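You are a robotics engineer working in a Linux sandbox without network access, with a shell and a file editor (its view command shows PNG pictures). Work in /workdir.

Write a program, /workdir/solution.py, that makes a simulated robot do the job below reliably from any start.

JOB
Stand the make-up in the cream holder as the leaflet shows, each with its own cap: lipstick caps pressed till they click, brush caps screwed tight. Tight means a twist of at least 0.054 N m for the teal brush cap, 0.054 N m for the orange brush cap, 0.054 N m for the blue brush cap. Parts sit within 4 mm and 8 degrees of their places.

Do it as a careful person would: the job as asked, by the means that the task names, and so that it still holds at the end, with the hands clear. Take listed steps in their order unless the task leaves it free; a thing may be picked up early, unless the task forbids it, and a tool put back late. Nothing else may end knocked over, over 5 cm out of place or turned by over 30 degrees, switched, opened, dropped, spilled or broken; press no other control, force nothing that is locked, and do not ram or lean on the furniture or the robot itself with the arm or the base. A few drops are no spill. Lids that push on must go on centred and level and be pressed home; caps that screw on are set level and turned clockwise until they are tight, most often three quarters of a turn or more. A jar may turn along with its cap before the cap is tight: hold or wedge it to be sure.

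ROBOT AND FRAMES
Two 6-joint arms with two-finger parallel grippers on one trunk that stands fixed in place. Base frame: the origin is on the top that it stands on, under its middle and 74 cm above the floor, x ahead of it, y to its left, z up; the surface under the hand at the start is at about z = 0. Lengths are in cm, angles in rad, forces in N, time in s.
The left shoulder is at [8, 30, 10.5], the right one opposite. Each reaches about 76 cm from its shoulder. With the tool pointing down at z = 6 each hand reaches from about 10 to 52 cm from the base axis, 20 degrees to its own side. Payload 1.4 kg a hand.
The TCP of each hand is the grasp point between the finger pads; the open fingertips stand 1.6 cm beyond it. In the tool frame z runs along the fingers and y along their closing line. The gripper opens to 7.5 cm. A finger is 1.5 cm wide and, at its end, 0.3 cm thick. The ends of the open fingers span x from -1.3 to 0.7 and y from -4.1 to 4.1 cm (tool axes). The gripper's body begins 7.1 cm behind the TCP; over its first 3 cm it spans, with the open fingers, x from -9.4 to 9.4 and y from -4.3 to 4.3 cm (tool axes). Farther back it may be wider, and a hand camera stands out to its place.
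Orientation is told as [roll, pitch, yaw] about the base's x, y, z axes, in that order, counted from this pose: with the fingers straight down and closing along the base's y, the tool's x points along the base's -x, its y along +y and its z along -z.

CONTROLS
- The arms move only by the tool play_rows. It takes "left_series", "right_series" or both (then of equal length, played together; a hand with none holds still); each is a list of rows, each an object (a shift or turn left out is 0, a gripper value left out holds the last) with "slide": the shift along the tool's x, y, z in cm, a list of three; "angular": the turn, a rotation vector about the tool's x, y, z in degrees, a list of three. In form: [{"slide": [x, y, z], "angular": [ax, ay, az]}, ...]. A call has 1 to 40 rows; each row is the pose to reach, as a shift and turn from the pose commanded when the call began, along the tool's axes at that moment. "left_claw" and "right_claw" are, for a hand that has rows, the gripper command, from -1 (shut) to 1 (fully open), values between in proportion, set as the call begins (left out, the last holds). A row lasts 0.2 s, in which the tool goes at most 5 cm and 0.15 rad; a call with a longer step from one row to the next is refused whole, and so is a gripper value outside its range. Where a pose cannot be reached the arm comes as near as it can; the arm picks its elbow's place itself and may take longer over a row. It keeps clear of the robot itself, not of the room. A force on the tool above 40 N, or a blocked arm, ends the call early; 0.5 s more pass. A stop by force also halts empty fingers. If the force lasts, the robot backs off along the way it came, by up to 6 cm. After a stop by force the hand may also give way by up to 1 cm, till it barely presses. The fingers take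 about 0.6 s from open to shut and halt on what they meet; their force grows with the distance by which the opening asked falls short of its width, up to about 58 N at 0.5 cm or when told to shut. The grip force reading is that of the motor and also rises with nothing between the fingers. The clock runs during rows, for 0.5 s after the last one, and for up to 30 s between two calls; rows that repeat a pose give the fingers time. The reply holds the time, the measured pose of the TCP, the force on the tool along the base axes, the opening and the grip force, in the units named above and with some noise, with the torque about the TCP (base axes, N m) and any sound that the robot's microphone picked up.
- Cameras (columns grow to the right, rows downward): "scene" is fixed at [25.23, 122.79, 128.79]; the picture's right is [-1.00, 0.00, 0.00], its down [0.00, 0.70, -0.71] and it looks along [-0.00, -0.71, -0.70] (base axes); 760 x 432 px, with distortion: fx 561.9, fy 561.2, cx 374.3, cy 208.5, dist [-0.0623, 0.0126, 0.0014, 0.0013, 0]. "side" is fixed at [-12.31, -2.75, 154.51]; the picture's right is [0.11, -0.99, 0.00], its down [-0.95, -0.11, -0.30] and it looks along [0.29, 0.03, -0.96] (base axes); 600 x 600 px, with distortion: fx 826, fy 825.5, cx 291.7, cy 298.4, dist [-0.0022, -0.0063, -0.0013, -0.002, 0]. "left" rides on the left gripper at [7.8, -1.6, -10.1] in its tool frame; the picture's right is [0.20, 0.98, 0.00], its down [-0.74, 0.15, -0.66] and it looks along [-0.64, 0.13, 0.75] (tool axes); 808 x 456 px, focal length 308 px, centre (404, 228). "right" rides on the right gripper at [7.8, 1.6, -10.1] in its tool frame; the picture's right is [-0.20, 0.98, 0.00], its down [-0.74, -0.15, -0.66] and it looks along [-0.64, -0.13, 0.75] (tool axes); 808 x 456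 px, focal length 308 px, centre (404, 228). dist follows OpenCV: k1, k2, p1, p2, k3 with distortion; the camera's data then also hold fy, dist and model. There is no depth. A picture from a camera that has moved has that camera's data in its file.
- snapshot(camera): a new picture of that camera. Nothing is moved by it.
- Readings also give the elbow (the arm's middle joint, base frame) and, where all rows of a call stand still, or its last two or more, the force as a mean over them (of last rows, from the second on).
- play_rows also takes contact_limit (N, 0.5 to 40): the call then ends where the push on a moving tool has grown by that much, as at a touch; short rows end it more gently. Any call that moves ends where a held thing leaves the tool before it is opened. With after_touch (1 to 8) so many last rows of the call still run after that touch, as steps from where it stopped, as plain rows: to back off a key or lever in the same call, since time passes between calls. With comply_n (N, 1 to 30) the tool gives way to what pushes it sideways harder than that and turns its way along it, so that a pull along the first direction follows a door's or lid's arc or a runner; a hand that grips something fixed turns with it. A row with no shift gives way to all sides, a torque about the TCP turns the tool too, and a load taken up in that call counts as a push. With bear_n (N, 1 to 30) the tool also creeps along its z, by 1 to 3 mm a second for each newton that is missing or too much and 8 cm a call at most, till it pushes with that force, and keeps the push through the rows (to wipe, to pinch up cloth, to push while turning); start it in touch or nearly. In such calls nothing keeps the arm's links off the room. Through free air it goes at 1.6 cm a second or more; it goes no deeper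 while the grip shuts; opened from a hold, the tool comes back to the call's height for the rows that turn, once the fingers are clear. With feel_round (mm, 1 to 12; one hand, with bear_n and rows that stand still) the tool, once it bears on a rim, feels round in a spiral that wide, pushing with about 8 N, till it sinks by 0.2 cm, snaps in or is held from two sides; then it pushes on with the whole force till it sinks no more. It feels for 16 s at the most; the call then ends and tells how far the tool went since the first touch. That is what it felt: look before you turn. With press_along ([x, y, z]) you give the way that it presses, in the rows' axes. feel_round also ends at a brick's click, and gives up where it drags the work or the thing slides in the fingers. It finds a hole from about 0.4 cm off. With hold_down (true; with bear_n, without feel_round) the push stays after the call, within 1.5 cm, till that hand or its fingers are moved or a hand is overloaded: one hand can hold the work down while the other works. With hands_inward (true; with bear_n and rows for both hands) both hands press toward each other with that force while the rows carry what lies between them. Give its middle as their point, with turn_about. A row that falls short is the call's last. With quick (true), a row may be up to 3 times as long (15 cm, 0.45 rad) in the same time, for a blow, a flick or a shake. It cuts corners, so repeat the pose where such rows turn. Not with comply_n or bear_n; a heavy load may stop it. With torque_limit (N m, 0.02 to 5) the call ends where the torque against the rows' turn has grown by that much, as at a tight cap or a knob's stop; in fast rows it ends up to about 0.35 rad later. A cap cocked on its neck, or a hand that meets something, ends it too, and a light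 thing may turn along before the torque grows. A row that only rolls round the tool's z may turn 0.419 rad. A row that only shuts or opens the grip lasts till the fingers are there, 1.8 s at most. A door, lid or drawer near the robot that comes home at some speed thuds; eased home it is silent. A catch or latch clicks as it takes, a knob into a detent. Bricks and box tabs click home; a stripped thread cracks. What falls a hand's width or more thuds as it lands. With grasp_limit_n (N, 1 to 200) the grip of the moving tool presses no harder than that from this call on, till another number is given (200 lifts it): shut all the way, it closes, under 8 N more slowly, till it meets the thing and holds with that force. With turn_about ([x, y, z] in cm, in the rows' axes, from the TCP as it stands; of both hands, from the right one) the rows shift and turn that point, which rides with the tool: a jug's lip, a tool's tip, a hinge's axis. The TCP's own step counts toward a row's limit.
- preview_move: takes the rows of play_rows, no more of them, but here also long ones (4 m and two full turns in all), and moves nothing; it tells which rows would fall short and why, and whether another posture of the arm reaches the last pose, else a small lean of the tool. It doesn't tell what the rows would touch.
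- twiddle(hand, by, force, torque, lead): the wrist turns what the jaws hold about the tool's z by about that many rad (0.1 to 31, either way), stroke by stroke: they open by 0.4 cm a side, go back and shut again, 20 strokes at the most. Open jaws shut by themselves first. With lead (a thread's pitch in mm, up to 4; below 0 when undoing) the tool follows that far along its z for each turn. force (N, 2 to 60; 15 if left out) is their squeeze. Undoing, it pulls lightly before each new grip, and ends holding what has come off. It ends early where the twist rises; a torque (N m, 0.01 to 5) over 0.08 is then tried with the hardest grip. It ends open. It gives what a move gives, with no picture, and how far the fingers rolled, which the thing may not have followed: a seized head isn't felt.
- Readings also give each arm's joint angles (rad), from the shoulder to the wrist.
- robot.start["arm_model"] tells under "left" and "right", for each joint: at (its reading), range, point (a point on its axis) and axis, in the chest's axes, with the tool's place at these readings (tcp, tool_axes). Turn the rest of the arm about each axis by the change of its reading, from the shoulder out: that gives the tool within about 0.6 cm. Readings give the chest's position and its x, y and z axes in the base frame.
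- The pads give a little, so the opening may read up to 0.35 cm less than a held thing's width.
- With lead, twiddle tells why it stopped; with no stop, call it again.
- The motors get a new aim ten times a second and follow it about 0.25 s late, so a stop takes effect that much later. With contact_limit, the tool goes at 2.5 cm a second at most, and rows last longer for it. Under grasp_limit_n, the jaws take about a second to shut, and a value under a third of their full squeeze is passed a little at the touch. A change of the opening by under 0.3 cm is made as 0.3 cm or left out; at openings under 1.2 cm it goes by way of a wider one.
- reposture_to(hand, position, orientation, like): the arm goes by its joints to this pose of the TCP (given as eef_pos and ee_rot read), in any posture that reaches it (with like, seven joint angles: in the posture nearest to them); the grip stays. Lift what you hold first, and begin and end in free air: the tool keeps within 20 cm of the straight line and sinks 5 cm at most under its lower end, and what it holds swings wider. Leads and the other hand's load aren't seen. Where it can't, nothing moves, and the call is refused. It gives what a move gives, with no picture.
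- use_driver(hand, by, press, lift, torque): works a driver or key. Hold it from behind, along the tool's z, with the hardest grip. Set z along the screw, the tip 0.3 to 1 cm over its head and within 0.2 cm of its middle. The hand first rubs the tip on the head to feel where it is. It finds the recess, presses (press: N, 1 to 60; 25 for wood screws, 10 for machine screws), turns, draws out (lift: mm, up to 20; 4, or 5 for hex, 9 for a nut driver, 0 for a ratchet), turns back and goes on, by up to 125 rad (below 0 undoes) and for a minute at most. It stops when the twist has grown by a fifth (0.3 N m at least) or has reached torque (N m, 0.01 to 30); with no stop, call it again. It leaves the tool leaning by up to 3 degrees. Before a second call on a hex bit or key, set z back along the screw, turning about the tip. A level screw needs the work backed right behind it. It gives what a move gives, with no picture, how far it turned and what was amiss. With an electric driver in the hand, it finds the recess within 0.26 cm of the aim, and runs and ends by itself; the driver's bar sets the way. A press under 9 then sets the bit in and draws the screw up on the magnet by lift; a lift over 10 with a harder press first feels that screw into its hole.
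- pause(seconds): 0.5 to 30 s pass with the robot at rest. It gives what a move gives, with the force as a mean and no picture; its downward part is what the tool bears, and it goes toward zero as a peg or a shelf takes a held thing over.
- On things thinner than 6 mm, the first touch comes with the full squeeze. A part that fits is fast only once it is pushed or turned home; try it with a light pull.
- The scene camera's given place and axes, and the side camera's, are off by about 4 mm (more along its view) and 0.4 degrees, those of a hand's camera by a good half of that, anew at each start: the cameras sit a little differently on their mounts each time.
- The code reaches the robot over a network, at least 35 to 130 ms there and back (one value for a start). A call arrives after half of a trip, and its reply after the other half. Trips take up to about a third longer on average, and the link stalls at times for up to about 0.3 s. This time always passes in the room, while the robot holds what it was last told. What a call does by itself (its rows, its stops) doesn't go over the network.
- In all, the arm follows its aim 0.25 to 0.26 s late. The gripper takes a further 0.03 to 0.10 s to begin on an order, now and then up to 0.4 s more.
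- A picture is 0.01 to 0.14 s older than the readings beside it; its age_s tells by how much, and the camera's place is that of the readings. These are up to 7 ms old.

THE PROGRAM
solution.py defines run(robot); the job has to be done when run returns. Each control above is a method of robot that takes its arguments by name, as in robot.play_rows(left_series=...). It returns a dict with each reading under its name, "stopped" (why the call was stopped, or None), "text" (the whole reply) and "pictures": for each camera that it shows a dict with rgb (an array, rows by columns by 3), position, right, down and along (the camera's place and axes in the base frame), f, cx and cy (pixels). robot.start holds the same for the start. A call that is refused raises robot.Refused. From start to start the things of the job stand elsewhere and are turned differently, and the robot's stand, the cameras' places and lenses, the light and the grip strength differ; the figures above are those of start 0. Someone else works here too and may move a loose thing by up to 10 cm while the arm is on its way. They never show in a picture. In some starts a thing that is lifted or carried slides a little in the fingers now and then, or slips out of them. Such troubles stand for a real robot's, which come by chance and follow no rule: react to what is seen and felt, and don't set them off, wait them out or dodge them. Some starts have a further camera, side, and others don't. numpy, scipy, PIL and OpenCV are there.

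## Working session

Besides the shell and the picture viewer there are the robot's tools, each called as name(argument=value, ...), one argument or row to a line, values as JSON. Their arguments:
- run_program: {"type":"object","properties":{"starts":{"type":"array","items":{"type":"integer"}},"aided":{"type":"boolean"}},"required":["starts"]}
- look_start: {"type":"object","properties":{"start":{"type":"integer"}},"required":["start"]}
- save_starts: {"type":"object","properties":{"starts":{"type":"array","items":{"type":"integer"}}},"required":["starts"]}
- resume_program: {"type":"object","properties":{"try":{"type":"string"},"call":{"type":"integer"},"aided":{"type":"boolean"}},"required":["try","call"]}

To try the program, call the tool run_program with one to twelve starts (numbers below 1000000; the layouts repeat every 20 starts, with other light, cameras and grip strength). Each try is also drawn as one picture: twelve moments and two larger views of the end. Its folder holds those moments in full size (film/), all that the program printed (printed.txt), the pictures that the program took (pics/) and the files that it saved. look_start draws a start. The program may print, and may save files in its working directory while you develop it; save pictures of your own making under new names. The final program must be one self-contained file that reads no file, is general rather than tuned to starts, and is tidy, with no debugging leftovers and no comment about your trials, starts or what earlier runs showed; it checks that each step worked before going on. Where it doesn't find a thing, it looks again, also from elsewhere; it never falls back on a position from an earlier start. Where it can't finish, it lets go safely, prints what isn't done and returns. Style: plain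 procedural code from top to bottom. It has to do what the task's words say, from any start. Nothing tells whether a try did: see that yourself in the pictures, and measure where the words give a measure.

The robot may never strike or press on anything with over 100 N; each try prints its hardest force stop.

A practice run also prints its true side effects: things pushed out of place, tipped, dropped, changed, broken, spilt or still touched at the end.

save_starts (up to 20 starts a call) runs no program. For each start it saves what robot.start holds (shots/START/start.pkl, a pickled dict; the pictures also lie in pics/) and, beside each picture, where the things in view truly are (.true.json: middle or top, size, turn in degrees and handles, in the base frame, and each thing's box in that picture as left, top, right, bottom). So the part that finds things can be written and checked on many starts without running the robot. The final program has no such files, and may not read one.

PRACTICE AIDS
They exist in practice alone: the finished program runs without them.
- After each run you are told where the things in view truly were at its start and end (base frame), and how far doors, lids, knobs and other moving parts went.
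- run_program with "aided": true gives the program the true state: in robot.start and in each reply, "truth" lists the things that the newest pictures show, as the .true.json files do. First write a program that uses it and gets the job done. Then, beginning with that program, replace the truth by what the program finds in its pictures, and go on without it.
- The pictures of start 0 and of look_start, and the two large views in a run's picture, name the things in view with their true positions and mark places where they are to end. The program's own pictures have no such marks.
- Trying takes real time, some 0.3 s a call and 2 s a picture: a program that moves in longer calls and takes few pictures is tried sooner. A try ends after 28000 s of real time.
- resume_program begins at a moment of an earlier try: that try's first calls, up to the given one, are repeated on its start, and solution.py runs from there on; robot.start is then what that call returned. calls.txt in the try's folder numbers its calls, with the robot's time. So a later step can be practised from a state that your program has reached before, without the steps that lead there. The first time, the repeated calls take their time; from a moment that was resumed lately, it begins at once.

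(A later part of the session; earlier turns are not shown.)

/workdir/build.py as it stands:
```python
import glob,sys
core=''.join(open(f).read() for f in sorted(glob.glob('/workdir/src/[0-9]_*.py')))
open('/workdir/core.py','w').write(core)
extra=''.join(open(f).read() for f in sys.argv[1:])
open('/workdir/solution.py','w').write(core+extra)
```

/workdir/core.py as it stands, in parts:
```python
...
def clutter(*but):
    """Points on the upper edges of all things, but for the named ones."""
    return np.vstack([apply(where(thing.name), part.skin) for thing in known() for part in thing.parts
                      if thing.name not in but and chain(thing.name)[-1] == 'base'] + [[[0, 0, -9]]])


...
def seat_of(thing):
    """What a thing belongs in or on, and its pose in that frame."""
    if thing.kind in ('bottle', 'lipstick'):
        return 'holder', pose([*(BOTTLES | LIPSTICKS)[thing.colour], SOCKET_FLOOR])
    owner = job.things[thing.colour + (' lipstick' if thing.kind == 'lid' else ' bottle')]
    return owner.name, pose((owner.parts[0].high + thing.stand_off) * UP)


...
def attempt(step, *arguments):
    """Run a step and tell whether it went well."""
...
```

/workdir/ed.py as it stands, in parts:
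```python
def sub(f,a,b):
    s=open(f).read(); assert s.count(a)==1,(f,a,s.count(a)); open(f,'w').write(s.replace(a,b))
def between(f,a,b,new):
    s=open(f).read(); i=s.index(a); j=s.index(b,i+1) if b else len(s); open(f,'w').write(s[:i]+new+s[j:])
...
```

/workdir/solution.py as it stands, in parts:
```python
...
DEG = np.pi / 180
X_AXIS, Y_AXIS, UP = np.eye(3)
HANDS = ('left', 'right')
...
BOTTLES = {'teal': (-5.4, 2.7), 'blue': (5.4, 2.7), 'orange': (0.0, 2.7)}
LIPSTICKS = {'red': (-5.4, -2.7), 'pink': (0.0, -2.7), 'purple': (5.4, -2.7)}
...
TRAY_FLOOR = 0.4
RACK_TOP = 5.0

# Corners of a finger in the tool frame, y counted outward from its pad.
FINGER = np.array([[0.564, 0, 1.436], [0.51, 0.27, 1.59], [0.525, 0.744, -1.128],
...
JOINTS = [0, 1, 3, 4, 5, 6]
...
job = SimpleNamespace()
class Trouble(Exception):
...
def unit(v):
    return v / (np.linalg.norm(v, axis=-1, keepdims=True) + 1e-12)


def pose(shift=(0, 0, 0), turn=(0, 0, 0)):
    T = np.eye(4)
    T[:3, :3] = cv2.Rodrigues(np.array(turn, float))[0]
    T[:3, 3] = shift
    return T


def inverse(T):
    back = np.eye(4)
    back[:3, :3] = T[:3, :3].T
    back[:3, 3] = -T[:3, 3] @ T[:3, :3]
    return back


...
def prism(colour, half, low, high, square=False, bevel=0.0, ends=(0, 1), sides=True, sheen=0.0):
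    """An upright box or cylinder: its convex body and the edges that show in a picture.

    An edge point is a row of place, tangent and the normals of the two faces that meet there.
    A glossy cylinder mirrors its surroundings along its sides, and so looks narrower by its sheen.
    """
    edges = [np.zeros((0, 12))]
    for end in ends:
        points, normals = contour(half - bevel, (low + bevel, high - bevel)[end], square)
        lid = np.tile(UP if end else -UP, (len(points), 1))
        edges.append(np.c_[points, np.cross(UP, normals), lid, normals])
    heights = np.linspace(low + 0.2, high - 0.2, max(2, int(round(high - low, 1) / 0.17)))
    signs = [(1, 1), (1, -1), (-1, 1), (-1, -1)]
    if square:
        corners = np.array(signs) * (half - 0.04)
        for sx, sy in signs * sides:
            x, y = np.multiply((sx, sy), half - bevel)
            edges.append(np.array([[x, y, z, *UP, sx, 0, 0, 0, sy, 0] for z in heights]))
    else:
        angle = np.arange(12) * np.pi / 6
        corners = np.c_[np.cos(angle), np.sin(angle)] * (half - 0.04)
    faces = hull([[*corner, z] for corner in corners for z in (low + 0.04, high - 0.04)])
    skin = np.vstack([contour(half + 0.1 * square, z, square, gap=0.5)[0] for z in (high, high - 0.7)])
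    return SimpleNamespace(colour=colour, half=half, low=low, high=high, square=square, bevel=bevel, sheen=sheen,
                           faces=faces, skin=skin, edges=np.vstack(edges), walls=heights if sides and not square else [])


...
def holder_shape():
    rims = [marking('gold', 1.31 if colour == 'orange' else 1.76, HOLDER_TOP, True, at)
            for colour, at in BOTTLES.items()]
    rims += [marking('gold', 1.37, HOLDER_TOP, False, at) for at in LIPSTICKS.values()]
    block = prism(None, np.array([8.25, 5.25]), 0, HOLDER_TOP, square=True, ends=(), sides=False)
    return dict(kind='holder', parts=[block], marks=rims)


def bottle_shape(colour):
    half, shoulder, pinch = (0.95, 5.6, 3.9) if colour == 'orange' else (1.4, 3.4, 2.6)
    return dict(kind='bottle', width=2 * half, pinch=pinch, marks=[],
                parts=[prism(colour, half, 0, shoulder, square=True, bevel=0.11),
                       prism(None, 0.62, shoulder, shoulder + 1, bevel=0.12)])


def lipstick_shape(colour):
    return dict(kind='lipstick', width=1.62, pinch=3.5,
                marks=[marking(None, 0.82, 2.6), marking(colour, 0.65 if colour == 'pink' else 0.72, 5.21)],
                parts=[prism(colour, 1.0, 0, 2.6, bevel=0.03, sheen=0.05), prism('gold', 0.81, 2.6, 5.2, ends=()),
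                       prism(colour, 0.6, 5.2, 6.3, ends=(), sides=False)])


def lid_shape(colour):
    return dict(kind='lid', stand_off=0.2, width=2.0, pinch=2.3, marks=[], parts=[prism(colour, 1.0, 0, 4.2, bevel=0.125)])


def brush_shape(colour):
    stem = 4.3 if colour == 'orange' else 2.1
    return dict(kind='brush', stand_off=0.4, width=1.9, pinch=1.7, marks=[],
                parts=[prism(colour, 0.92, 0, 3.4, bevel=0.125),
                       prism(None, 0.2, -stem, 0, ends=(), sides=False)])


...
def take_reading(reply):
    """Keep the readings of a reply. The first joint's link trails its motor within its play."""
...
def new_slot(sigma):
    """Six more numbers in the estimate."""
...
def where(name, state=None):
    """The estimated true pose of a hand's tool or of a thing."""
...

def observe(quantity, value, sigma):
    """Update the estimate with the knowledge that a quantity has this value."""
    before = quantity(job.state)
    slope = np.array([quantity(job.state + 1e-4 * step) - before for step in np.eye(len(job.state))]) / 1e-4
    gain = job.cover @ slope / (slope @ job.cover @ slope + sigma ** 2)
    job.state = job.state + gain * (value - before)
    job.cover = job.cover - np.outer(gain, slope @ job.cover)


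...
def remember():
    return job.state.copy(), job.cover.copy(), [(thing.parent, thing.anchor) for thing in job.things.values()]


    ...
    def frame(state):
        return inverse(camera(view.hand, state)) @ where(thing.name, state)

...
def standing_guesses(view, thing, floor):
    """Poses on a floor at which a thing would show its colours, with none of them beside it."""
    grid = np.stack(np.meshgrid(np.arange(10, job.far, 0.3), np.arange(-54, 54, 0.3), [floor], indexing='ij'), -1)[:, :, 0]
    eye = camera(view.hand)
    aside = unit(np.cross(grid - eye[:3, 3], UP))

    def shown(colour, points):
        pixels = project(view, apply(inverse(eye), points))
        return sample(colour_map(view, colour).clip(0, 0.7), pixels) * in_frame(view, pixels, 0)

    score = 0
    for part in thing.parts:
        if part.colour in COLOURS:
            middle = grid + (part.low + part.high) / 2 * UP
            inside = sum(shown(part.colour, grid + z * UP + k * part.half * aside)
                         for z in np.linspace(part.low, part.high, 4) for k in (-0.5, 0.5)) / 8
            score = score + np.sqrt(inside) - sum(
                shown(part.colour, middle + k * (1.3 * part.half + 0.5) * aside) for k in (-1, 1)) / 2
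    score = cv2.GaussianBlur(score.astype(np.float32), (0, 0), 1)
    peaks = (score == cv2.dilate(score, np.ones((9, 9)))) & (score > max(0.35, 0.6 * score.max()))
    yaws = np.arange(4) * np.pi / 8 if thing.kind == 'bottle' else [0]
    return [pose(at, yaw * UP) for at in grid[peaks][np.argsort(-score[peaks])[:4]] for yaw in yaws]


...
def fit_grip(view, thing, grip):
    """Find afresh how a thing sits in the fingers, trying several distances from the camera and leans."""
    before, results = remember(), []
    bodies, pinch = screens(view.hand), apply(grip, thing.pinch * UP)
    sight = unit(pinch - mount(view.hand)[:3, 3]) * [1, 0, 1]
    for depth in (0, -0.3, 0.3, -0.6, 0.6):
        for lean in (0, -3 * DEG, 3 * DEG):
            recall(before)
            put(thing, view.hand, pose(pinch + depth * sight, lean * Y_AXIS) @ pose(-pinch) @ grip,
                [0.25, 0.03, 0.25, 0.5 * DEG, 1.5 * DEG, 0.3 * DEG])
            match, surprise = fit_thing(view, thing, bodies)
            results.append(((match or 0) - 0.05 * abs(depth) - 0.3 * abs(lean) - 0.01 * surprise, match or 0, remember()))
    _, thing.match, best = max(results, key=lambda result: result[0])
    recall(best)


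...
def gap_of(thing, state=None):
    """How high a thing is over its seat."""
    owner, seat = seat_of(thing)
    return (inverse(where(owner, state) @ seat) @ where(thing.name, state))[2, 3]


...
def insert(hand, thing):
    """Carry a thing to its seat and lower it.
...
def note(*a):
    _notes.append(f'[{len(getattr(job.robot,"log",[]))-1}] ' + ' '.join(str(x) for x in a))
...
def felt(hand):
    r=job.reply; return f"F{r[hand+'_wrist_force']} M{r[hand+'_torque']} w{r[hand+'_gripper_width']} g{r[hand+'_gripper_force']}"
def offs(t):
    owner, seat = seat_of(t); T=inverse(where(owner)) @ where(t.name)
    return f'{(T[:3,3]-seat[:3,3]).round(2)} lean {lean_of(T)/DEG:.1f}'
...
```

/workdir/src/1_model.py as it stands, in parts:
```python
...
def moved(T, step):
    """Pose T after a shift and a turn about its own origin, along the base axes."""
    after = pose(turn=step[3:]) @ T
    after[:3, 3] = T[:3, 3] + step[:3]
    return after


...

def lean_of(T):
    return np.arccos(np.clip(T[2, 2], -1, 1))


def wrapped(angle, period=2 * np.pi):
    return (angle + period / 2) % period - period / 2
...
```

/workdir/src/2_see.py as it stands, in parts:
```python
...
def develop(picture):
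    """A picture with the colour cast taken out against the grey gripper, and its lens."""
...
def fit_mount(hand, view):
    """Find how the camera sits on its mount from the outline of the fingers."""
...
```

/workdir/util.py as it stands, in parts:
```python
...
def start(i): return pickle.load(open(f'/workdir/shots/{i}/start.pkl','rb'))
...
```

```bash
cd /workdir && cat src/4_job.py; cat dbg.py; cat ed.py
```

```text
# ---------------------------------------------------------------- finding the things

def viewpoint(hand, x, y, z=16.0, turn=0.0):
    point = np.array([x, y, z])
    return within_reach(hand, tool_at(point, bearing(hand, point) + turn, 0))


def park(hand):
    travel(hand, viewpoint(hand, 24, 39 * job.arms[hand].side, 16), opening=7.5)


def work_with(hand):
    """One hand works at a time, while the other waits at its side."""
    if job.working not in (None, hand):
        park(job.working)
    job.working = hand


def tour(hand):
    """Places from which to look over this hand's side of the table."""
    side = job.arms[hand].side
    return [(x, where('holder')[1, 3] + (20 + y) * side) for x, y in (
        (37, 0), (32, 3), (27, 0), (23, -3), (41, -4), (30, -7), (36, 8), (25, 8), (21, 3), (33, -2))]


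def forget(thing):
    thing.parent, thing.last, thing.sightings = None, None, 0


def survey(hand):
    """Find the holder, which also tells the arm's offsets, and then the things on this hand's side."""
    work_with(hand)
    side, holder = job.arms[hand].side, job.things['holder']
    expected = holder.last
    forget(holder)
    for number, (x, y) in enumerate(((25, 13), (30, 7), (23, 3), (21, 18), (36, 6), (31, -3), (34, 16), (24, -7))):
        spot = np.array([x, y * side])
        if expected is not None:
            ahead = bearing(hand, expected) + (-1) ** number * 0.9
            spot = expected - 5 * np.array([np.cos(ahead), np.sin(ahead)])
        glide(hand, viewpoint(hand, *spot, 17))
        look(hand, [holder])
        expected = holder.last
        if not holder.match:
            forget(holder)
        if holder.sightings > 1:
            break
    else:
        raise Trouble('the holder was not found')
    own = [thing for thing in job.things.values() if thing.hand == hand and thing is not holder]
    for x, y in tour(hand):
        glide(hand, viewpoint(hand, x, y))
        look(hand, own)
        for thing in own:
            if thing.match == 0 and thing.sightings < 2:
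                forget(thing)
        if all(thing.sightings > 1 for thing in own):
            break


def in_seat(hand, thing):
    """Look at a thing's seat from a few sides, and tell whether the thing is down in it.

    One that isn't there counts as lost, and one that is stuck higher up as loose.
    """
    spot = seated(thing, 0)[:2, 3]
    for turn in (0, 0.8, -0.8):
        ahead = bearing(hand, spot) + turn
        travel(hand, viewpoint(hand, *(spot - 3 * np.array([np.cos(ahead), np.sin(ahead)])), 14, turn), opening=7.5)
        put(thing, *seat_of(thing), RELEASED)
        view = look(hand)
        note('in seat?', thing.match, offs(thing))
        if (thing.match or 0) > 0.6 and has_colour(view, thing, screens(hand)) is not False:
            if gap_of(thing) < 0.8:
                return True
            put(thing, 'base', where(thing.name), [0.2, 0.2, 0.2, DEG, DEG, DEG])
            return False
    thing.parent, thing.last = None, spot
    return False


def find_again(hand, thing):
    """Look for a lost thing round the place where it was last, then all over this hand's side."""
    work_with(hand)
    spots = tour(hand)
    if thing.last is not None:
        spots = [thing.last + step for step in ((0, 0), (-5, 4), (-5, -4), (4, -6), (4, 6))] + spots
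    for x, y in spots:
        travel(hand, viewpoint(hand, np.clip(x, 18, job.far - 4), y, 14), opening=7.5)
        look(hand, [thing])
        if thing.parent:
            return
    if not in_seat(hand, thing) and not thing.parent:
        raise Trouble('it was not found')


# ---------------------------------------------------------------- choosing grips

def seat_of(thing):
    """What a thing belongs in or on, and its pose in that frame."""
    if thing.kind in ('bottle', 'lipstick'):
        return 'holder', pose([*(BOTTLES | LIPSTICKS)[thing.colour], SOCKET_FLOOR])
    owner = job.things[thing.colour + (' lipstick' if thing.kind == 'lid' else ' bottle')]
    return owner.name, pose((owner.parts[0].high + thing.stand_off) * UP)


def entry_of(thing):
    """The height over its seat at which a thing's lower end meets the top of what takes it."""
    owner, seat = seat_of(thing)
    return job.things[owner].parts[-1].high - seat[2, 3] - thing.low


def gap_of(thing, state=None):
    """How high a thing is over its seat."""
    owner, seat = seat_of(thing)
    return (inverse(where(owner, state) @ seat) @ where(thing.name, state))[2, 3]


def seated(thing, heading, height=0.0):
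    """The pose of a thing at some height over its seat."""
    owner, seat = seat_of(thing)
    T = where(owner) @ seat
    if thing.kind == 'bottle':
        heading += wrapped(yaw_of(T) - heading, np.pi / 2)
    return pose(T[:3, 3] + height * UP, heading * UP)


def best_placing(hand, thing, grip):
    """The cost and the heading of the handiest way to seat a thing whose pose in the tool is grip."""
    body, points = gripper(hand, thing.width + 1.2), clutter(thing.name, seat_of(thing)[0], 'holder')
    heights = (0, entry_of(thing) + 1)
    return min((awkwardness(hand, [seated(thing, heading, height) @ inverse(grip) for height in heights], body, points),
                heading) for heading in headings(hand, thing, seated(thing, 0)))


def best_grasp(hand, thing):
    """The heading and tilt that suit both the picking and the seating of a thing."""
    T, body, points = where(thing.name), gripper(hand, thing.width + 1.8), clutter(thing.name)
    point, heights = apply(T, thing.pinch * UP), (0, 1.5 - thing.low)
    options = []
    for tilt in np.arange(4, 41, 4) * DEG:
        cost, heading = min((awkwardness(hand, [tool_at(point + height * UP, heading, tilt) for height in heights],
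                                         body, points), heading) for heading in headings(hand, thing, T))
        cost += best_placing(hand, thing, inverse(tool_at(thing.pinch * UP, 0, tilt)))[0] + 3 * tilt ** 2
        options.append((cost, heading, tilt))
        if cost > min(options)[0] + 0.3 and min(options)[0] < 1:
            break
    note('grasp', thing.name, np.round(np.array(min(options)) / [1, DEG, DEG], 1))
    return min(options)[1:]


def best_stroke(hand, cap):
    """The worth, the tilt and the first and last heading of the best clockwise stroke on a cap."""
    point = apply(seated(cap, 0), cap.pinch * UP)
    body, points = gripper(hand, cap.width + 1.4), clutter(cap.name, seat_of(cap)[0], 'holder')
    options = [(-9.0, 0.0, 0.0, 0.0)]
    for tilt in np.arange(0, 33, 4) * DEG:
        free = []
        for heading in bearing(hand, point) + np.arange(90, -91, -10) * DEG:
            tool = tool_at(point, heading, tilt)
            fine = posture(hand, tool)[1] > 3 * DEG and clearance(tool, body, points) > 0.6
            free = (free + [heading])[-13:] if fine else []
            if free:
                turn = abs(wrapped((free[0] + heading) / 2 - bearing(hand, point)))
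                options.append((free[0] - heading - 2 * tilt - 0.05 * turn, tilt, free[0], heading))
    return max(options)


# ---------------------------------------------------------------- the steps

def steer(hand, aim, point, within):
    """Look and correct till a point of the tool is within some cm of where aim() wants it."""
    for number in range(7):
        look(hand)
        tool, target = where(hand), aim()
        error = apply(target, point) - apply(tool, point)
        turn = np.linalg.norm(difference(tool, target)[3:])
        note('steer', error.round(2), round(turn / DEG, 1))
        if np.hypot(*error[:2]) < within * (1 + number / 5) and abs(error[2]) < 0.35 and turn < 2 * DEG:
            return
        if np.hypot(*error[:2]) > 2.5 or turn > 25 * DEG:
            raise Trouble('the goal has moved')
        settle(hand, target)


def gripping(hand, thing):
    return abs(job.arms[hand].opening - thing.width) < 0.45


def pick(hand, thing):
    """Take a standing thing by its upper part and lift it."""
    def aim(height):
        T = where(thing.name)
        turn = wrapped(yaw_of(T) - heading, np.pi / 2) if thing.kind == 'bottle' else 0
        return within_reach(hand, tool_at(apply(T, thing.pinch * UP) + height * UP, heading + turn, tilt))

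    above = thing.high - thing.pinch + 1.3
    for _ in range(4):
        planned = where(thing.name)
        heading, tilt = best_grasp(hand, thing)
        travel(hand, aim(max(above + 1.5, 10.5 - planned[2, 3] - thing.pinch)), opening=thing.width + 1.8,
               grasp_limit_n=20)
        look(hand)
        if not thing.match:
            raise Trouble('it is not where it was')
        change = difference(planned, where(thing.name))
        if np.hypot(*change[:2]) < 1.2 and abs(change[5]) < 0.2:
            break
    glide(hand, aim(above), pace=1)
    steer(hand, lambda: aim(above), PINCH, 0.3)
    glide(hand, aim(0), pace=1, contact_limit=12)
    steer(hand, lambda: aim(0), PINCH, 0.16)
    T = inverse(where(hand)) @ where(thing.name)
    thing.home = where(thing.name)
    set_opening(hand, 0)
    note('grip', felt(hand))
    if not gripping(hand, thing):
        raise Trouble('the grip missed')
    grip = pose(T[:3, 3] * [1, 0, 1], np.arctan2(T[0, 2], T[2, 2]) * Y_AXIS)
    fit_grip(take_picture(hand), thing, grip)
    note('regrip', thing.match, difference(grip, inverse(where(hand)) @ where(thing.name))[:3].round(2))
    glide(hand, raised(where(hand), 1.5 - thing.low), pace=1)
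    look(hand)


def insert(hand, thing):
    """Carry a thing to its seat and lower it.

    Its distance from the camera is known least well. Where it catches on the rim, that height
    tells the distance; it is then lifted and aimed anew.
    """
    def grip():
        return pose(nearer) @ inverse(where(hand)) @ where(thing.name)

    def aim(height, aside=(0, 0)):
        return seated(thing, heading, height) @ pose([*aside, 0]) @ inverse(grip())

    def gap():
        return gap_of(thing) + where(hand)[2, :3] @ nearer

    entry, nearer = entry_of(thing), np.zeros(3)
    for _ in range(4):
        planned = seated(thing, 0)
        heading = best_placing(hand, thing, grip())[1]
        travel(hand, aim(entry + 3.5))
        look(hand)
        if not gripping(hand, thing):
            raise Trouble('it has left the fingers')
        change = difference(planned, seated(thing, 0))
        if np.hypot(*change[:2]) < 1.2 and abs(change[5]) < 0.2:
            break
    glide(hand, aim(entry + 1), pace=1)
    for aside in ((0, 0), (0, 0), (0, 0), (0.2, 0), (-0.2, 0), (0, 0.2), (0, -0.2)):
        tip = apply(grip(), thing.low * UP)
        steer(hand, lambda: aim(entry + 0.9, aside), tip, 0.08)
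        hover = job.arms[hand].sent
        for _ in range(8):
            height = max(gap() - 1.6, -0.7)
            glide(hand, aim(height, aside), pace=0.4)
            look(hand)
            note('lowered', round(height, 2), offs(thing), felt(hand))
            if height < -0.3 or gap() > height + 0.6:
                break
        if 0.3 < gap() < 1.25:
            settle(hand, aim(-0.5))
            look(hand)
            note('lowered', -0.5, offs(thing), felt(hand), 'wiggled')
        if not gripping(hand, thing):
            raise Trouble('it has left the fingers')
        if gap() < 1.0:
            return
        if abs(gap() - entry) < 0.8:
            sight = unit(mount(hand)[:3, 3] - tip)
            nearer = nearer + sight * (entry - 0.1 - gap()) / (where(hand)[2, :3] @ sight)
            note('touch', nearer.round(2))
        go_back(hand, hover)
    raise Trouble('it does not go into its place')


def press(hand):
    """Push straight down, harder and harder, till a click is heard; then take the push off."""
    arm = job.arms[hand]
    set_opening(hand, 0, grasp_limit_n=40)
    start, sent = arm.read, arm.sent
    down = start[:3, :3] @ -where(hand)[2, :3]
    force = np.zeros(3)
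    for _ in range(14):
        if job.clicked or force[2] > 31:
            break
        target = pose(arm.read[:3, 3] - start[:3, 3] + 0.8 * down + 0.1 * force * [1, 1, 0]) @ start
        if any(play(hand, [moved(arm.read, difference(arm.read, target) / 2)] + [target] * 3)):
            break
        force = np.array(job.reply.get(hand + '_mean force', job.reply[hand + '_wrist_force']))
        note('press', force, (arm.read[:3, 3] - start[:3, 3]).round(2), job.clicked)
    go_back(hand, sent)
    note('eased', felt(hand))
    if not job.clicked:
        raise Trouble('it did not click')


def let_go(hand, thing):
    """Open the fingers, rise, and make sure that the thing stands in its seat."""
    set_opening(hand, thing.width + 1.4)
    put(thing, *seat_of(thing), RELEASED)
    glide(hand, raised(where(hand), thing.high - thing.pinch + 2), pace=1)
    look(hand)
    note('seated', thing.match, offs(thing))
    if not (thing.match and gap_of(thing) < 0.5 or in_seat(hand, thing)):
        raise Trouble('it is not in its seat')
    if thing.parent == 'holder':
        put(thing, *seat_of(thing), STANDING)


def twists(hand, path):
    """Follow a path of readings in short calls, and tell the twist about the upright after each."""
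    for k in range(0, len(path) - 1, 4):
        rows = path[k + 1:k + 5]
        stopped, short = play(hand, rows + rows[-1:], start=path[k], torque_limit=TWIST)
        if stopped and 'torque' not in stopped:
            raise Trouble(stopped)
        if short:
            return
        yield np.inf if stopped else job.reply[hand + '_torque'][2]


def screw(cap):
    """Turn a cap clockwise, stroke by stroke, till it twice resists with well over the twist asked for.

    A stroke with open fingers tells beforehand what the wrist reads when it turns nothing.
    """
    def aim(heading, height=0.0):
        return tool_at(apply(seated(cap, 0, height), cap.pinch * UP), heading, tilt)

    def arc(start, end, step, height):
        angles = np.linspace(start, end, 4 * int(abs(end - start) / step / 4 + 1) + 1)
        return [reading_for(hand, aim(heading, height * (k > 0))) for k, heading in enumerate(angles)]

    strokes = {hand: best_stroke(hand, cap) for hand in HANDS}
    hand = max(HANDS, key=lambda hand: strokes[hand][0] + 0.5 * (hand == job.working))
    _, tilt, first, last = strokes[hand]
    note('stroke', hand, np.round(np.array(strokes[hand]) / DEG))
    if first - last < 25 * DEG:
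        raise Trouble('there is no room to turn it')
    work_with(hand)
    above = cap.high - cap.pinch + 1.5
    travel(hand, within_reach(hand, aim(first, above + 1.5)), opening=cap.width + 1.4, grasp_limit_n=28)
    steer(hand, lambda: within_reach(hand, aim(first, above)), PINCH, 0.3)
    glide(hand, aim(first), pace=1, contact_limit=12)
    steer(hand, lambda: aim(first), PINCH, 0.25)
    idle = min(np.median([0, *twists(hand, arc(first, last, 4 * DEG, 0))]), 0.2)
    note('idle', idle)
    resisted = 0
    for _ in range(int(6 * np.pi / (first - last))):
        play_through(hand, arc(heading_of(where(hand)), first, 6 * DEG, 0))
        steer(hand, lambda: aim(first), PINCH, 0.2)
        set_opening(hand, 0)
        if not gripping(hand, cap):
            raise Trouble('the grip missed')
        for twist in twists(hand, arc(first, last, 4 * DEG, -0.6)):
            resisted = resisted + 1 if twist - idle > 1.6 * TWIST else 0
            note('twist', twist, resisted, felt(hand))
            if resisted == 2:
                break
        set_opening(hand, cap.width + 1.4)
        put(cap, *seat_of(cap), [0.03, 0.03, 0.3, 0.01, 0.01, 0.01])
        if resisted == 2:
            break
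    glide(hand, raised(where(hand), above + 0.5), pace=1)
    look(hand)
    note('screwed', cap.match, offs(cap))
    if resisted < 2 or (cap.match and gap_of(cap) > -cap.stand_off / 2):
        raise Trouble('it is not screwed down')


def put_back(hand, thing):
    """Set a held thing down where it was taken."""
    def aim(height):
        return within_reach(hand, raised(thing.home, height) @ inverse(where(thing.name)) @ where(hand))

    travel(hand, aim(1.5 - thing.low))
    steer(hand, lambda: aim(1.5 - thing.low), PINCH, 0.1)
    glide(hand, aim(-0.4), pace=0.5)
    set_opening(hand, thing.width + 1.8)
    put(thing, 'base', thing.home, [0.3, 0.3, 0.1, 0.002, 0.002, 0.1])
    glide(hand, raised(where(hand), thing.high - thing.pinch + 2), pace=1)


def fit_in(thing):
    """One try at bringing a thing to its seat, from whatever state it is in, and closing it."""
    hand = thing.hand
    if not thing.parent:
        find_again(hand, thing)
    if thing.parent != seat_of(thing)[0]:
        work_with(hand)
        if thing.parent == 'base':
            pick(hand, thing)
        job.clicked = False
        insert(hand, thing)
        if thing.kind == 'lid':
            press(hand)
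        let_go(hand, thing)
    if thing.kind == 'brush':
        screw(thing)


def recover(thing):
    """After trouble, keep a thing that is still held. Else open, rise and see whether it is in its seat."""
    hand = job.working
    if not thing.parent or (thing.parent == hand and gripping(hand, thing)):
        return
    thing.last = where(thing.name)[:2, 3]
    thing.parent = None
    set_opening(hand, thing.width + 1.8)
    glide(hand, raised(where(hand), max(14 - where(hand)[2, 3], 0)))
    if np.hypot(*(thing.last - seated(thing, 0)[:2, 3])) < 1.5 and in_seat(hand, thing):
        if thing.kind == 'lid' and not job.clicked:
            put(thing, 'base', where(thing.name), [0.2, 0.2, 0.2, DEG, DEG, DEG])


def attempt(step, *arguments):
    """Run a step and tell whether it went well."""
    try:
        step(*arguments)
        return True
    except (Trouble, job.robot.Refused) as trouble:
        print(f'{step.__name__}', *(getattr(argument, 'name', argument) for argument in arguments), f'- {trouble}')
        note('TROUBLE', step.__name__, trouble)
        return False


def run(robot):
    set_up(robot)
    for hand in HANDS:
        fit_mount(hand, develop(robot.start['pictures'][hand]))
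    if all(attempt(survey, hand) or attempt(survey, hand) for hand in HANDS[::-1]):
        points = clutter()
        job.far, job.wide = min(points[:, 0].max() + 1, 47), points[:, 1].max() + 4
        job.things['holder'].done = True
    for kind in ('bottle', 'brush', 'lipstick', 'lid'):
        for thing in job.things.values():
            if thing.kind != kind or not job.things[seat_of(thing)[0]].done:
                continue
            for _ in range(5):
                thing.done = attempt(fit_in, thing)
                if thing.done:
                    break
                attempt(recover, thing)
            if thing.parent in HANDS:
                attempt(put_back, thing.parent, thing)
    attempt(park, job.working)
    undone = [thing.name for thing in job.things.values() if not thing.done and thing.kind != 'holder']
    print('Not done: ' + ', '.join(undone) if undone else 'All done.')


import pickle as _pickle, traceback as _tb, time as _time
np.set_printoptions(linewidth=220, suppress=True, precision=3)
_notes = []
def note(*a):
    _notes.append(f'[{len(getattr(job.robot,"log",[]))-1}] ' + ' '.join(str(x) for x in a))
class _Log:
    def __init__(s, robot):
        s.r = robot; s.start = robot.start; s.Refused = robot.Refused; s.log = [('start', {}, robot.start)]
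    def __getattr__(s, n):
        def f(**k):
            o = getattr(s.r, n)(**k)
            c = dict(o)
            if c.get('pictures'): c['pictures'] = {h: dict(p, rgb=cv2.imencode('.png', p['rgb'])[1]) for h, p in c['pictures'].items()}
            s.log.append((n, k, c))
            if n != 'snapshot':
                extra = [l for l in o['text'].split('\n') if not l.startswith(('t:', 'left_', 'right_', 'chest', 'right joints', 'left joints', 'truth'))]
                if extra or o.get('stopped'): note('REPLY', n, o.get('stopped'), extra)
            return o
        return f
def felt(hand):
    r=job.reply; return f"F{r[hand+'_wrist_force']} M{r[hand+'_torque']} w{r[hand+'_gripper_width']} g{r[hand+'_gripper_force']}"
def offs(t):
    owner, seat = seat_of(t); T=inverse(where(owner)) @ where(t.name)
    return f'{(T[:3,3]-seat[:3,3]).round(2)} lean {lean_of(T)/DEG:.1f}'
def true(*words):
    L=job.robot.log[-1][2].get('truth') or []
    if isinstance(L,dict): L=L.get('things',L)
    return ' | '.join(f"{t['name'][:12]} {t['centre']} y{t['yaw']} t{t['tilt']}" for t in L if any(w in t['name'] for w in words))
_look = look
def look(hand, wanted=()):
    T = where(hand); v = _look(hand, wanted); d = difference(T, where(hand))
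    note('   look', hand[0], d[:3].round(2), (d[3:] / DEG).round(1), ' '.join(f'{t.name[:2]}{t.kind[:3]}:{t.match:.2f}' for t in known() if t.match is not None))
    if getattr(job, 'hook', None): job.hook(v)
    return v
_run = run
def run(robot):
    R = _Log(robot)
    try:
        _run(R)
    except Exception:
        print(_tb.format_exc()[-900:]); note(_tb.format_exc())
    finally:
        if type(robot).__name__ != 'Replay':
            _pickle.dump(R.log, open('log.pkl', 'wb')); open('notes.txt', 'w').write('\n'.join(_notes) + '\n')
def sub(f,a,b):
    s=open(f).read(); assert s.count(a)==1,(f,a,s.count(a)); open(f,'w').write(s.replace(a,b))
def between(f,a,b,new):
    s=open(f).read(); i=s.index(a); j=s.index(b,i+1) if b else len(s); open(f,'w').write(s[:i]+new+s[j:])
M,S,V,J='src/1_model.py','src/2_see.py','src/3_move.py','src/4_job.py'
```

```bash
cd /workdir && cp -r src src_021 && cat > /tmp/e1.py <<'EOF'
import sys; sys.path.insert(0,'/workdir')
from ed import *
between(M,'def observe(quantity',None,'''def new_arm(start, hand):
    """What is known of an arm beforehand. Its camera's mount is the given one, in the tool's frame."""
    model, chest = start['arm_model'][hand], np.array(start['chest position'])
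    side = 1 if hand == 'left' else -1
    tool = pose(model['tcp'] + chest)
    u, _, vt = np.linalg.svd(np.transpose(model['tool_axes']))
    tool[:3, :3] = u @ vt
    lens = pose([7.75, -1.6 * side, -10.02])
    along = unit(np.array([-0.643, 0.1333 * side, 0.7543]))
    right = unit(np.cross(along, UP))
    lens[:3, :3] = np.c_[right, np.cross(along, right), along]
    zero = np.array(model['at'])[JOINTS]
    return SimpleNamespace(
        side=side, tool=tool, mount=lens, zero=zero, limits=np.array(model['range'])[JOINTS],
        axes=unit(np.array(model['axis'])[JOINTS]), points=np.array(model['point'])[JOINTS] + chest,
        angles=zero, seen_at=zero, slack=np.zeros(6), slot=new_slot(2 * DEG),
        foot_slot=new_slot([0.4, 0.4, 0.3, DEG, DEG, 0.001]), mount_slot=new_slot([0.22] * 3 + [0.25 * DEG] * 3))


def add_thing(name, hand, shape):
    """Add a thing that is yet to be found, and the hand that is to fetch it."""
    parts = shape['parts']
    job.things[name] = SimpleNamespace(
        name=name, hand=hand, colour=parts[0].colour, **shape,
        low=min(part.low for part in parts), high=max(part.high for part in parts),
        parent=None, anchor=None, slot=new_slot(1.0), match=None, sightings=0, last=None, home=None, done=False)


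def set_up(robot):
    job.robot, job.state, job.cover = robot, np.zeros(0), np.zeros((0, 0))
    job.far, job.wide = FARTHEST, 60.0
    job.working, job.clicked = None, False
    job.arms = {hand: new_arm(robot.start, hand) for hand in HANDS}
    job.things = {}
    add_thing('holder', 'left', holder_shape())
    for colour in BOTTLES:
        add_thing(f'{colour} bottle', 'left', bottle_shape(colour))
        add_thing(f'{colour} brush cap', 'right', brush_shape(colour))
    for colour in LIPSTICKS:
        add_thing(f'{colour} lipstick', 'left', lipstick_shape(colour))
        add_thing(f'{colour} lipstick cap', 'right', lid_shape(colour))
    take_reading(robot.start)
    for arm in job.arms.values():
        arm.sent = arm.read
''')
sub(M,"RACK_TOP = 5.0\n","RACK_TOP = 5.0\nFARTHEST = 47.0\n")
sub(J,"min(points[:, 0].max() + 1, 47)","min(points[:, 0].max() + 1, FARTHEST)")
sub(J,"def gap_of(thing, state=None):","def gap_of(thing):")
sub(J,"(inverse(where(owner, state) @ seat) @ where(thing.name, state))[2, 3]","(inverse(where(owner) @ seat) @ where(thing.name))[2, 3]")
EOF
python /tmp/e1.py
cat > fin.py <<'EOF'
import glob,re
core=''.join(open(f).read() for f in sorted(glob.glob('/workdir/src/[0-9]_*.py')))
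out=''.join(l for l in core.splitlines(True) if not re.match(r'\s*note\(',l))
open('/workdir/solution.py','w').write(out)
compile(out,'solution.py','exec')
for i,l in enumerate(out.split('\n'),1):
    if len(l)>120: print('long',i,len(l),l.strip()[:70])
print(len(out.split('\n')),'lines', [w for w in ('note(','felt(','offs(','open(') if w in out])
EOF
python fin.py; python -m pyflakes solution.py 2>&1 | head; ls; ls shots | head -50
```

```text
long 169 121 faces=faces, skin=skin, edges=np.vstack(edges), walls=heights if sides
long 201 123 return dict(kind='lid', stand_off=0.2, width=2.0, pinch=2.3, marks=[],
long 676 123 grid = np.stack(np.meshgrid(np.arange(10, job.far, 0.3), np.arange(-54
long 790 122 results.append(((match or 0) - 0.05 * abs(depth) - 0.3 * abs(lean) - 0
1436 lines []
python3.13: No module named pyflakes
build.py
cache
colstat.py
core.py
dbg.py
dev.py
ed.py
fin.py
good20.py
kin.py
off.py
old18.py
pas.pkl
pas.py
pics
pp.py
rp.py
runs
shots
solution.py
src
src_021
st.py
start0
t1.py
t10.py
t11.py
t12.py
t13.py
t14.py
t15.py
t16.py
t17.py
t18.py
t19.py
t2.py
t20.py
t21.py
t22.py
t23.py
t24.py
t25.py
t26.py
t3.py
t4.py
t5.py
t6.py
t7.py
t8.py
t9.py
tints.pkl
util.py
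v
v1.py
v2.py
var.py
variant.py
vis0.py
x1.py
x2.py
0
1
10
1010
108
11
12
129
13
14
15
16
17
18
19
2
20
2011
21
22
23
24
3
30012
4
40013
45
5
500014
6
600015
66
7
716
8
817
87
9
918
999999
```

View /workdir/start0/pics/000_side.png

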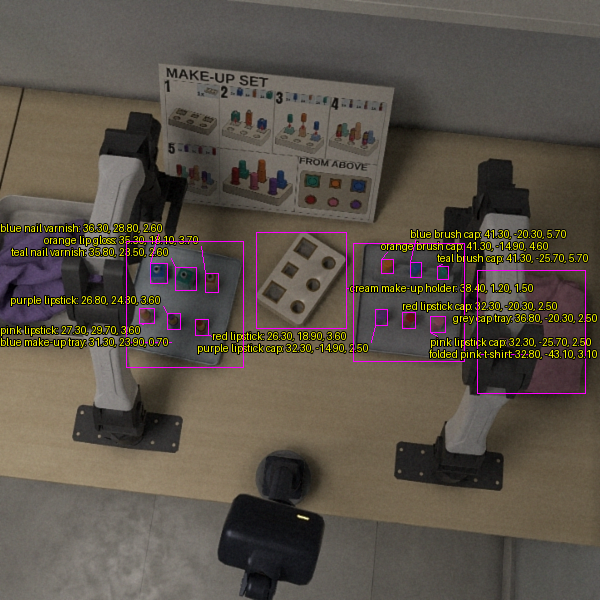

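```bash
cd /workdir && cat > /tmp/e2.py <<'EOF'
import sys; sys.path.insert(0,'/workdir')
from ed import *
sub(M,"""    return SimpleNamespace(colour=colour, half=half, low=low, high=high, square=square, bevel=bevel, sheen=sheen,
                           faces=faces, skin=skin, edges=np.vstack(edges), walls=heights if sides and not square else [])
""","""    walls = heights if sides and not square else []
    return SimpleNamespace(colour=colour, half=half, low=low, high=high, square=square, bevel=bevel, sheen=sheen,
                           faces=faces, skin=skin, edges=np.vstack(edges), walls=walls)
""")
sub(M,"""    return dict(kind='lid', stand_off=0.2, width=2.0, pinch=2.3, marks=[], parts=[prism(colour, 1.0, 0, 4.2, bevel=0.125)])
""","""    return dict(kind='lid', stand_off=0.2, width=2.0, pinch=2.3, marks=[],
                parts=[prism(colour, 1.0, 0, 4.2, bevel=0.125)])
""")
sub(S,"""    grid = np.stack(np.meshgrid(np.arange(10, job.far, 0.3), np.arange(-54, 54, 0.3), [floor], indexing='ij'), -1)[:, :, 0]
""","""    x, y = np.meshgrid(np.arange(10, job.far, 0.3), np.arange(-54, 54, 0.3), indexing='ij')
    grid = np.dstack([x, y, np.full_like(x, floor)])
""")
sub(S,"""            results.append(((match or 0) - 0.05 * abs(depth) - 0.3 * abs(lean) - 0.01 * surprise, match or 0, remember()))
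""","""            match = match or 0.0
            results.append((match - 0.05 * abs(depth) - 0.3 * abs(lean) - 0.01 * surprise, match, remember()))
""")
EOF
python /tmp/e2.py; python fin.py
cat > lint.py <<'EOF'
import ast,collections,builtins
src=open('/workdir/solution.py').read(); t=ast.parse(src)
loads=collections.Counter(n.id for n in ast.walk(t) if isinstance(n,ast.Name) and isinstance(n.ctx,ast.Load))
tops=set()
for n in t.body:
    if isinstance(n,(ast.FunctionDef,ast.ClassDef)): tops.add(n.name)
    elif isinstance(n,ast.Assign): tops|={m.id for x in n.targets for m in ast.walk(x) if isinstance(m,ast.Name)}
    elif isinstance(n,(ast.Import,ast.ImportFrom)): tops|={a.asname or a.name for a in n.names}
print('unused top:',[x for x in tops if not loads[x]])
for f in t.body:
    if isinstance(f,ast.FunctionDef):
        st={n.id for n in ast.walk(f) if isinstance(n,ast.Name) and isinstance(n.ctx,ast.Store)}|{n.arg for n in ast.walk(f) if isinstance(n,ast.arg)}|{n.name for n in ast.walk(f) if isinstance(n,(ast.FunctionDef,ast.ExceptHandler)) and n is not f and n.name}
        ld={n.id for n in ast.walk(f) if isinstance(n,ast.Name) and isinstance(n.ctx,ast.Load)}
        u=st-ld-{'_'}; und=ld-st-tops-set(dir(builtins)); sh=st&tops
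        if u or und or sh: print(f.name,'unused',u,'undefined',und,'shadows',sh)
EOF
python lint.py
```

```text
1440 lines []
unused top: ['lean_of', 'run']
```

```bash
cd /workdir && cat > /tmp/e3.py <<'EOF'
import sys; sys.path.insert(0,'/workdir')
from ed import *
sub(M,'''def lean_of(T):
    return np.arccos(np.clip(T[2, 2], -1, 1))


''','')
sub('dbg.py','def felt(hand):','def lean_of(T): return np.arccos(np.clip(T[2, 2], -1, 1))\ndef felt(hand):')
between(J,'def attempt(step',None,'''def attempt(label, step, *arguments):
    """Run a step and tell whether it went well."""
    try:
        step(*arguments)
        return True
    except (Trouble, job.robot.Refused) as trouble:
        print(f'Trouble with the {label}: {trouble}.')
        note('TROUBLE', step.__name__, trouble)
        return False


def run(robot):
    set_up(robot)
    for hand in HANDS:
        fit_mount(hand, develop(robot.start['pictures'][hand]))
    if all(any(attempt('survey', survey, hand) for _ in range(2)) for hand in ('right', 'left')):
        points = clutter()
        job.far, job.wide = min(points[:, 0].max() + 1, FARTHEST), points[:, 1].max() + 4
        job.things['holder'].done = True
    for kind in ('bottle', 'brush', 'lipstick', 'lid'):
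        for thing in job.things.values():
            if thing.kind != kind or not job.things[seat_of(thing)[0]].done:
                continue
            for _ in range(5):
                thing.done = attempt(thing.name, fit_in, thing)
                if thing.done:
                    break
                attempt(thing.name, recover, thing)
            if thing.parent in HANDS:
                attempt(thing.name, put_back, thing.parent, thing)
    attempt('hand', park, job.working)
    undone = [thing.name for thing in job.things.values() if not thing.done and thing.kind != 'holder']
    print('Not done: ' + ', '.join(undone) if undone else 'All done.')
''')
EOF
python /tmp/e3.py; python fin.py; python lint.py
cat > xh.py <<'EOF'

_travel = travel
_rng = np.random.default_rng(5)
_shifted = set()
def travel(hand, tool, **o):
    import sys
    caller = sys._getframe(1).f_code.co_name
    t = sys._getframe(1).f_locals.get('thing') or sys._getframe(1).f_locals.get('cap')
    _travel(hand, tool, **o)
def _shift(tag):
    h = job.things['holder']
    a = _rng.uniform(0.6*np.pi, 1.4*np.pi); d = _rng.uniform(3, 10); y = _rng.uniform(-0.4, 0.4)
    T = moved(where('holder'), np.r_[d*np.cos(a), d*np.sin(a), 0, 0, 0, y])
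    h.anchor = T @ inverse(pose(job.state[h.slot][:3], job.state[h.slot][3:]))
    h.last = T[:2, 3]
    print('SHIFT', tag, round(d, 1), round(y, 2)); note('SHIFT', tag, d, a, y)
_insert, _screw = insert, screw
def insert(hand, thing):
    if thing.name in ('teal bottle', 'orange bottle', 'blue brush cap', 'pink lipstick', 'purple lipstick cap') and thing.name not in _shifted:
        _shifted.add(thing.name); _shift(thing.name)
    _insert(hand, thing)
def screw(cap):
    if cap.name == 'teal brush cap' and 's' not in _shifted:
        _shifted.add('s'); _shift('screw')
    _screw(cap)
EOF
python build.py xh.py dbg.py
```

```text
1436 lines []
unused top: ['run']
```

run_program(
  starts=[0,7],
)

```text
start 0: the program ran to its end; ended at 1586 s after 974 calls; force stops 1, the hardest at 52 N; side effects: none; picture: runs/022_start0/film.png
truly, at the start (base frame, cm): cream make-up holder middle [38.4, 1.2, 1.5], turned -27.0 degrees; red lipstick middle [26.3, 18.9, 3.6], turned -95.0 degrees; pink lipstick middle [27.3, 29.7, 3.6], turned -95.0 degrees; purple lipstick middle [26.8, 24.3, 3.6], turned -95.0 degrees; teal nail varnish middle [35.8, 23.5, 2.6], turned -105.0 degrees; orange lip gloss middle [35.3, 18.1, 3.7], turned -93.0 degrees; blue nail varnish middle [36.3, 28.8, 2.6], turned -81.0 degrees; red lipstick cap middle [32.3, -20.3, 2.5], turned 90.0 degrees; pink lipstick cap middle [32.3, -25.7, 2.5], turned 90.0 degrees; purple lipstick cap middle [32.3, -14.9, 2.5], turned 90.0 degrees; teal brush cap middle [41.3, -25.7, 5.7], turned 90.0 degrees; orange brush cap middle [41.3, -14.9, 4.6], turned 90.0 degrees; blue brush cap middle [41.3, -20.3, 5.7], turned 90.0 degrees; grey cap tray middle [36.8, -20.3, 2.5],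 turned -90.0 degrees; blue make-up tray middle [31.3, 23.9, 0.7], turned -95.0 degrees; folded pink t-shirt middle [32.8, -43.1, 3.1], turned -89.0 degrees
truly, at the end (base frame, cm): cream make-up holder middle [38.4, 1.2, 1.5], turned -27.0 degrees; red lipstick middle [32.4, 1.2, 4.4], turned -113.0 degrees; pink lipstick middle [34.2, -8.1, 3.2], turned 124.0 degrees; purple lipstick middle [42.0, -3.7, 4.4], turned -122.0 degrees; teal nail varnish middle [35.9, 23.4, 2.6], turned -14.0 degrees; orange lip gloss middle [39.6, 3.5, 4.5], turned -117.0 degrees; blue nail varnish middle [44.4, 1.1, 3.4], turned 152.0 degrees; red lipstick cap middle [32.4, 1.2, 6.1], turned 120.0 degrees; pink lipstick cap middle [32.2, -25.7, 2.5], turned 81.0 degrees; purple lipstick cap middle [42.0, -3.7, 6.1], turned 97.0 degrees; teal brush cap middle [41.3, -25.7, 5.7], turned 90.0 degrees; orange brush cap middle [39.6, 3.5, 6.4], turned -75.0 degrees; blue brush cap middle [44.4, 1.1, 5.3], turned -68.0 degrees; folded pink t-shirt middle [32.8, -43.1, 3.1], turned -89.0 degrees; folded green t-shirt middle [33.6, -42.6, 1.0], turned -91.0 degrees; purple pyjama t-shirt middle [34.3, 51.1, 3.0], its own corners (two of the hem, then the upper outer ends) [[43.6, 44.9, 0.6], [28.0, 42.4, 0.6], [32.1, 45.3, 1.9], [41.9, 54.2, 0.5]], the middle of its top edge [26.7, 52.9, 0.5], 22% lying open
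SHIFT teal bottle 8.7 0.01
Trouble with the teal bottle: it does not go into its place.
Trouble with the teal bottle: it does not go into its place.
Trouble with the teal bottle: it does not go into its place.
Trouble with the teal bottle: it does not go into its place.
Trouble with the teal bottle: it does not go into its place.
Trouble with the blue bottle: stopped in row 5 (left hand): the held thing left the tool.
The holder has been moved.
Trouble with the blue bottle: the goal has moved.
SHIFT orange bottle 3.4 -0.09
The holder has been moved.
SHIFT blue brush cap 3.3 -0.36
The holder has been moved.
Trouble with the blue brush cap: the goal has moved.
SHIFT pink lipstick 7.6 -0.21
The holder has been moved.
The purple lipstick has been moved.
Trouble with the pink lipstick cap: it did not click.
Trouble with the pink lipstick cap: it did not click.
Trouble with the pink lipstick cap: it did not click.
Trouble with the pink lipstick cap: it did not click.
Trouble with the pink lipstick cap: it did not click.
SHIFT purple lipstick cap 9.8 0.32
The holder has been moved.
Not done: teal bottle, teal brush cap, pink lipstick cap

start 7: the program ran to its end; ended at 1979 s after 1191 calls; force stops 2, the hardest at 41 N; side effects: none; picture: runs/022_start7/film.png
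truly, at the start (base frame, cm): cream make-up holder middle [30.3, -8.1, 1.5], turned 19.0 degrees; red lipstick middle [24.9, 7.4, 3.6], turned -84.0 degrees; pink lipstick middle [23.9, 18.2, 3.6], turned -84.0 degrees; purple lipstick middle [24.4, 12.8, 3.6], turned -84.0 degrees; teal nail varnish middle [33.4, 13.7, 2.6], turned -94.0 degrees; orange lip gloss middle [33.9, 8.3, 3.7], turned -82.0 degrees; blue nail varnish middle [32.8, 19.1, 2.6], turned -70.0 degrees; red lipstick cap middle [26.8, -29.4, 2.5], turned 95.0 degrees; pink lipstick cap middle [27.3, -34.8, 2.5], turned 95.0 degrees; purple lipstick cap middle [26.3, -24.0, 2.5], turned 95.0 degrees; teal brush cap middle [36.2, -34.0, 5.7], turned 95.0 degrees; orange brush cap middle [35.3, -23.2, 4.6], turned 95.0 degrees; blue brush cap middle [35.7, -28.6, 5.7], turned 95.0 degrees; grey cap tray middle [31.3, -29.0, 2.5], turned -85.0 degrees; white laundry basket middle [29.3, 39.2, 3.0], turned 0.0 degrees; purple pyjama t-shirt middle [29.3, 41.1, 3.0], its own corners (two of the hem, then the upper outer ends) [[38.6, 34.9, 0.6], [23.0, 32.4, 0.6], [27.1, 35.3, 1.9], [36.9, 44.2, 0.5]], the middle of its top edge [21.7, 42.9, 0.5], 22% lying open
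truly, at the end (base frame, cm): cream make-up holder middle [30.3, -8.1, 1.5], turned 19.0 degrees; red lipstick middle [26.1, -12.5, 4.4], turned -100.0 degrees; pink lipstick middle [23.7, 18.0, 3.6], turned -48.0 degrees; purple lipstick middle [24.2, 12.7, 3.6], turned -44.0 degrees; teal nail varnish middle [24.4, -7.4, 3.4], turned -161.0 degrees; orange lip gloss middle [29.4, -5.7, 4.5], turned -161.0 degrees; blue nail varnish middle [34.6, -3.9, 3.4], turned -163.0 degrees; red lipstick cap middle [26.1, -12.5, 6.1], turned 135.0 degrees; pink lipstick cap middle [27.3, -34.8, 2.5], turned 95.0 degrees; purple lipstick cap middle [26.3, -24.0, 2.5], turned 95.0 degrees; teal brush cap middle [24.4, -7.4, 5.3], turned -27.0 degrees; orange brush cap middle [29.4, -5.7, 6.4], turned -53.0 degrees; blue brush cap middle [34.6, -3.9, 5.3], turned -62.0 degrees; purple pyjama t-shirt middle [29.3, 41.1, 3.0], its own corners (two of the hem, then the upper outer ends) [[38.6, 34.9, 0.6], [23.0, 32.4, 0.6], [27.1, 35.3, 1.9], [36.9, 44.2, 0.5]], the middle of its top edge [21.7, 42.9, 0.5], 22% lying open; white laundry basket middle [29.3, 39.2, 3.0], turned 0.0 degrees; folded pink t-shirt middle [27.8, -53.1, 3.1], turned -89.0 degrees
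SHIFT teal bottle 8.7 0.01
The holder has been moved.
SHIFT orange bottle 3.4 -0.09
The holder has been moved.
SHIFT screw 3.3 -0.36
Trouble with the teal brush cap: the grip missed.
The holder has been moved.
SHIFT blue brush cap 7.6 -0.21
The holder has been moved.
SHIFT pink lipstick 9.8 0.32
Trouble with the pink lipstick: stopped in row 7 (left hand): the force on the tool passed its limit at 41 N (the readings are from after the stop).
Trouble with the pink lipstick: it does not go into its place.
Trouble with the pink lipstick: it does not go into its place.
Trouble with the pink lipstick: it does not go into its place.
Trouble with the pink lipstick: it does not go into its place.
Trouble with the purple lipstick: it does not go into its place.
Trouble with the purple lipstick: it does not go into its place.
Trouble with the purple lipstick: it does not go into its place.
Trouble with the purple lipstick: it does not go into its place.
Trouble with the purple lipstick: it does not go into its place.
Trouble with the red lipstick cap: it did not click.
Trouble with the red lipstick cap: it did not click.
The holder has been moved.
Not done: pink lipstick, pink lipstick cap, purple lipstick, purple lipstick cap
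```

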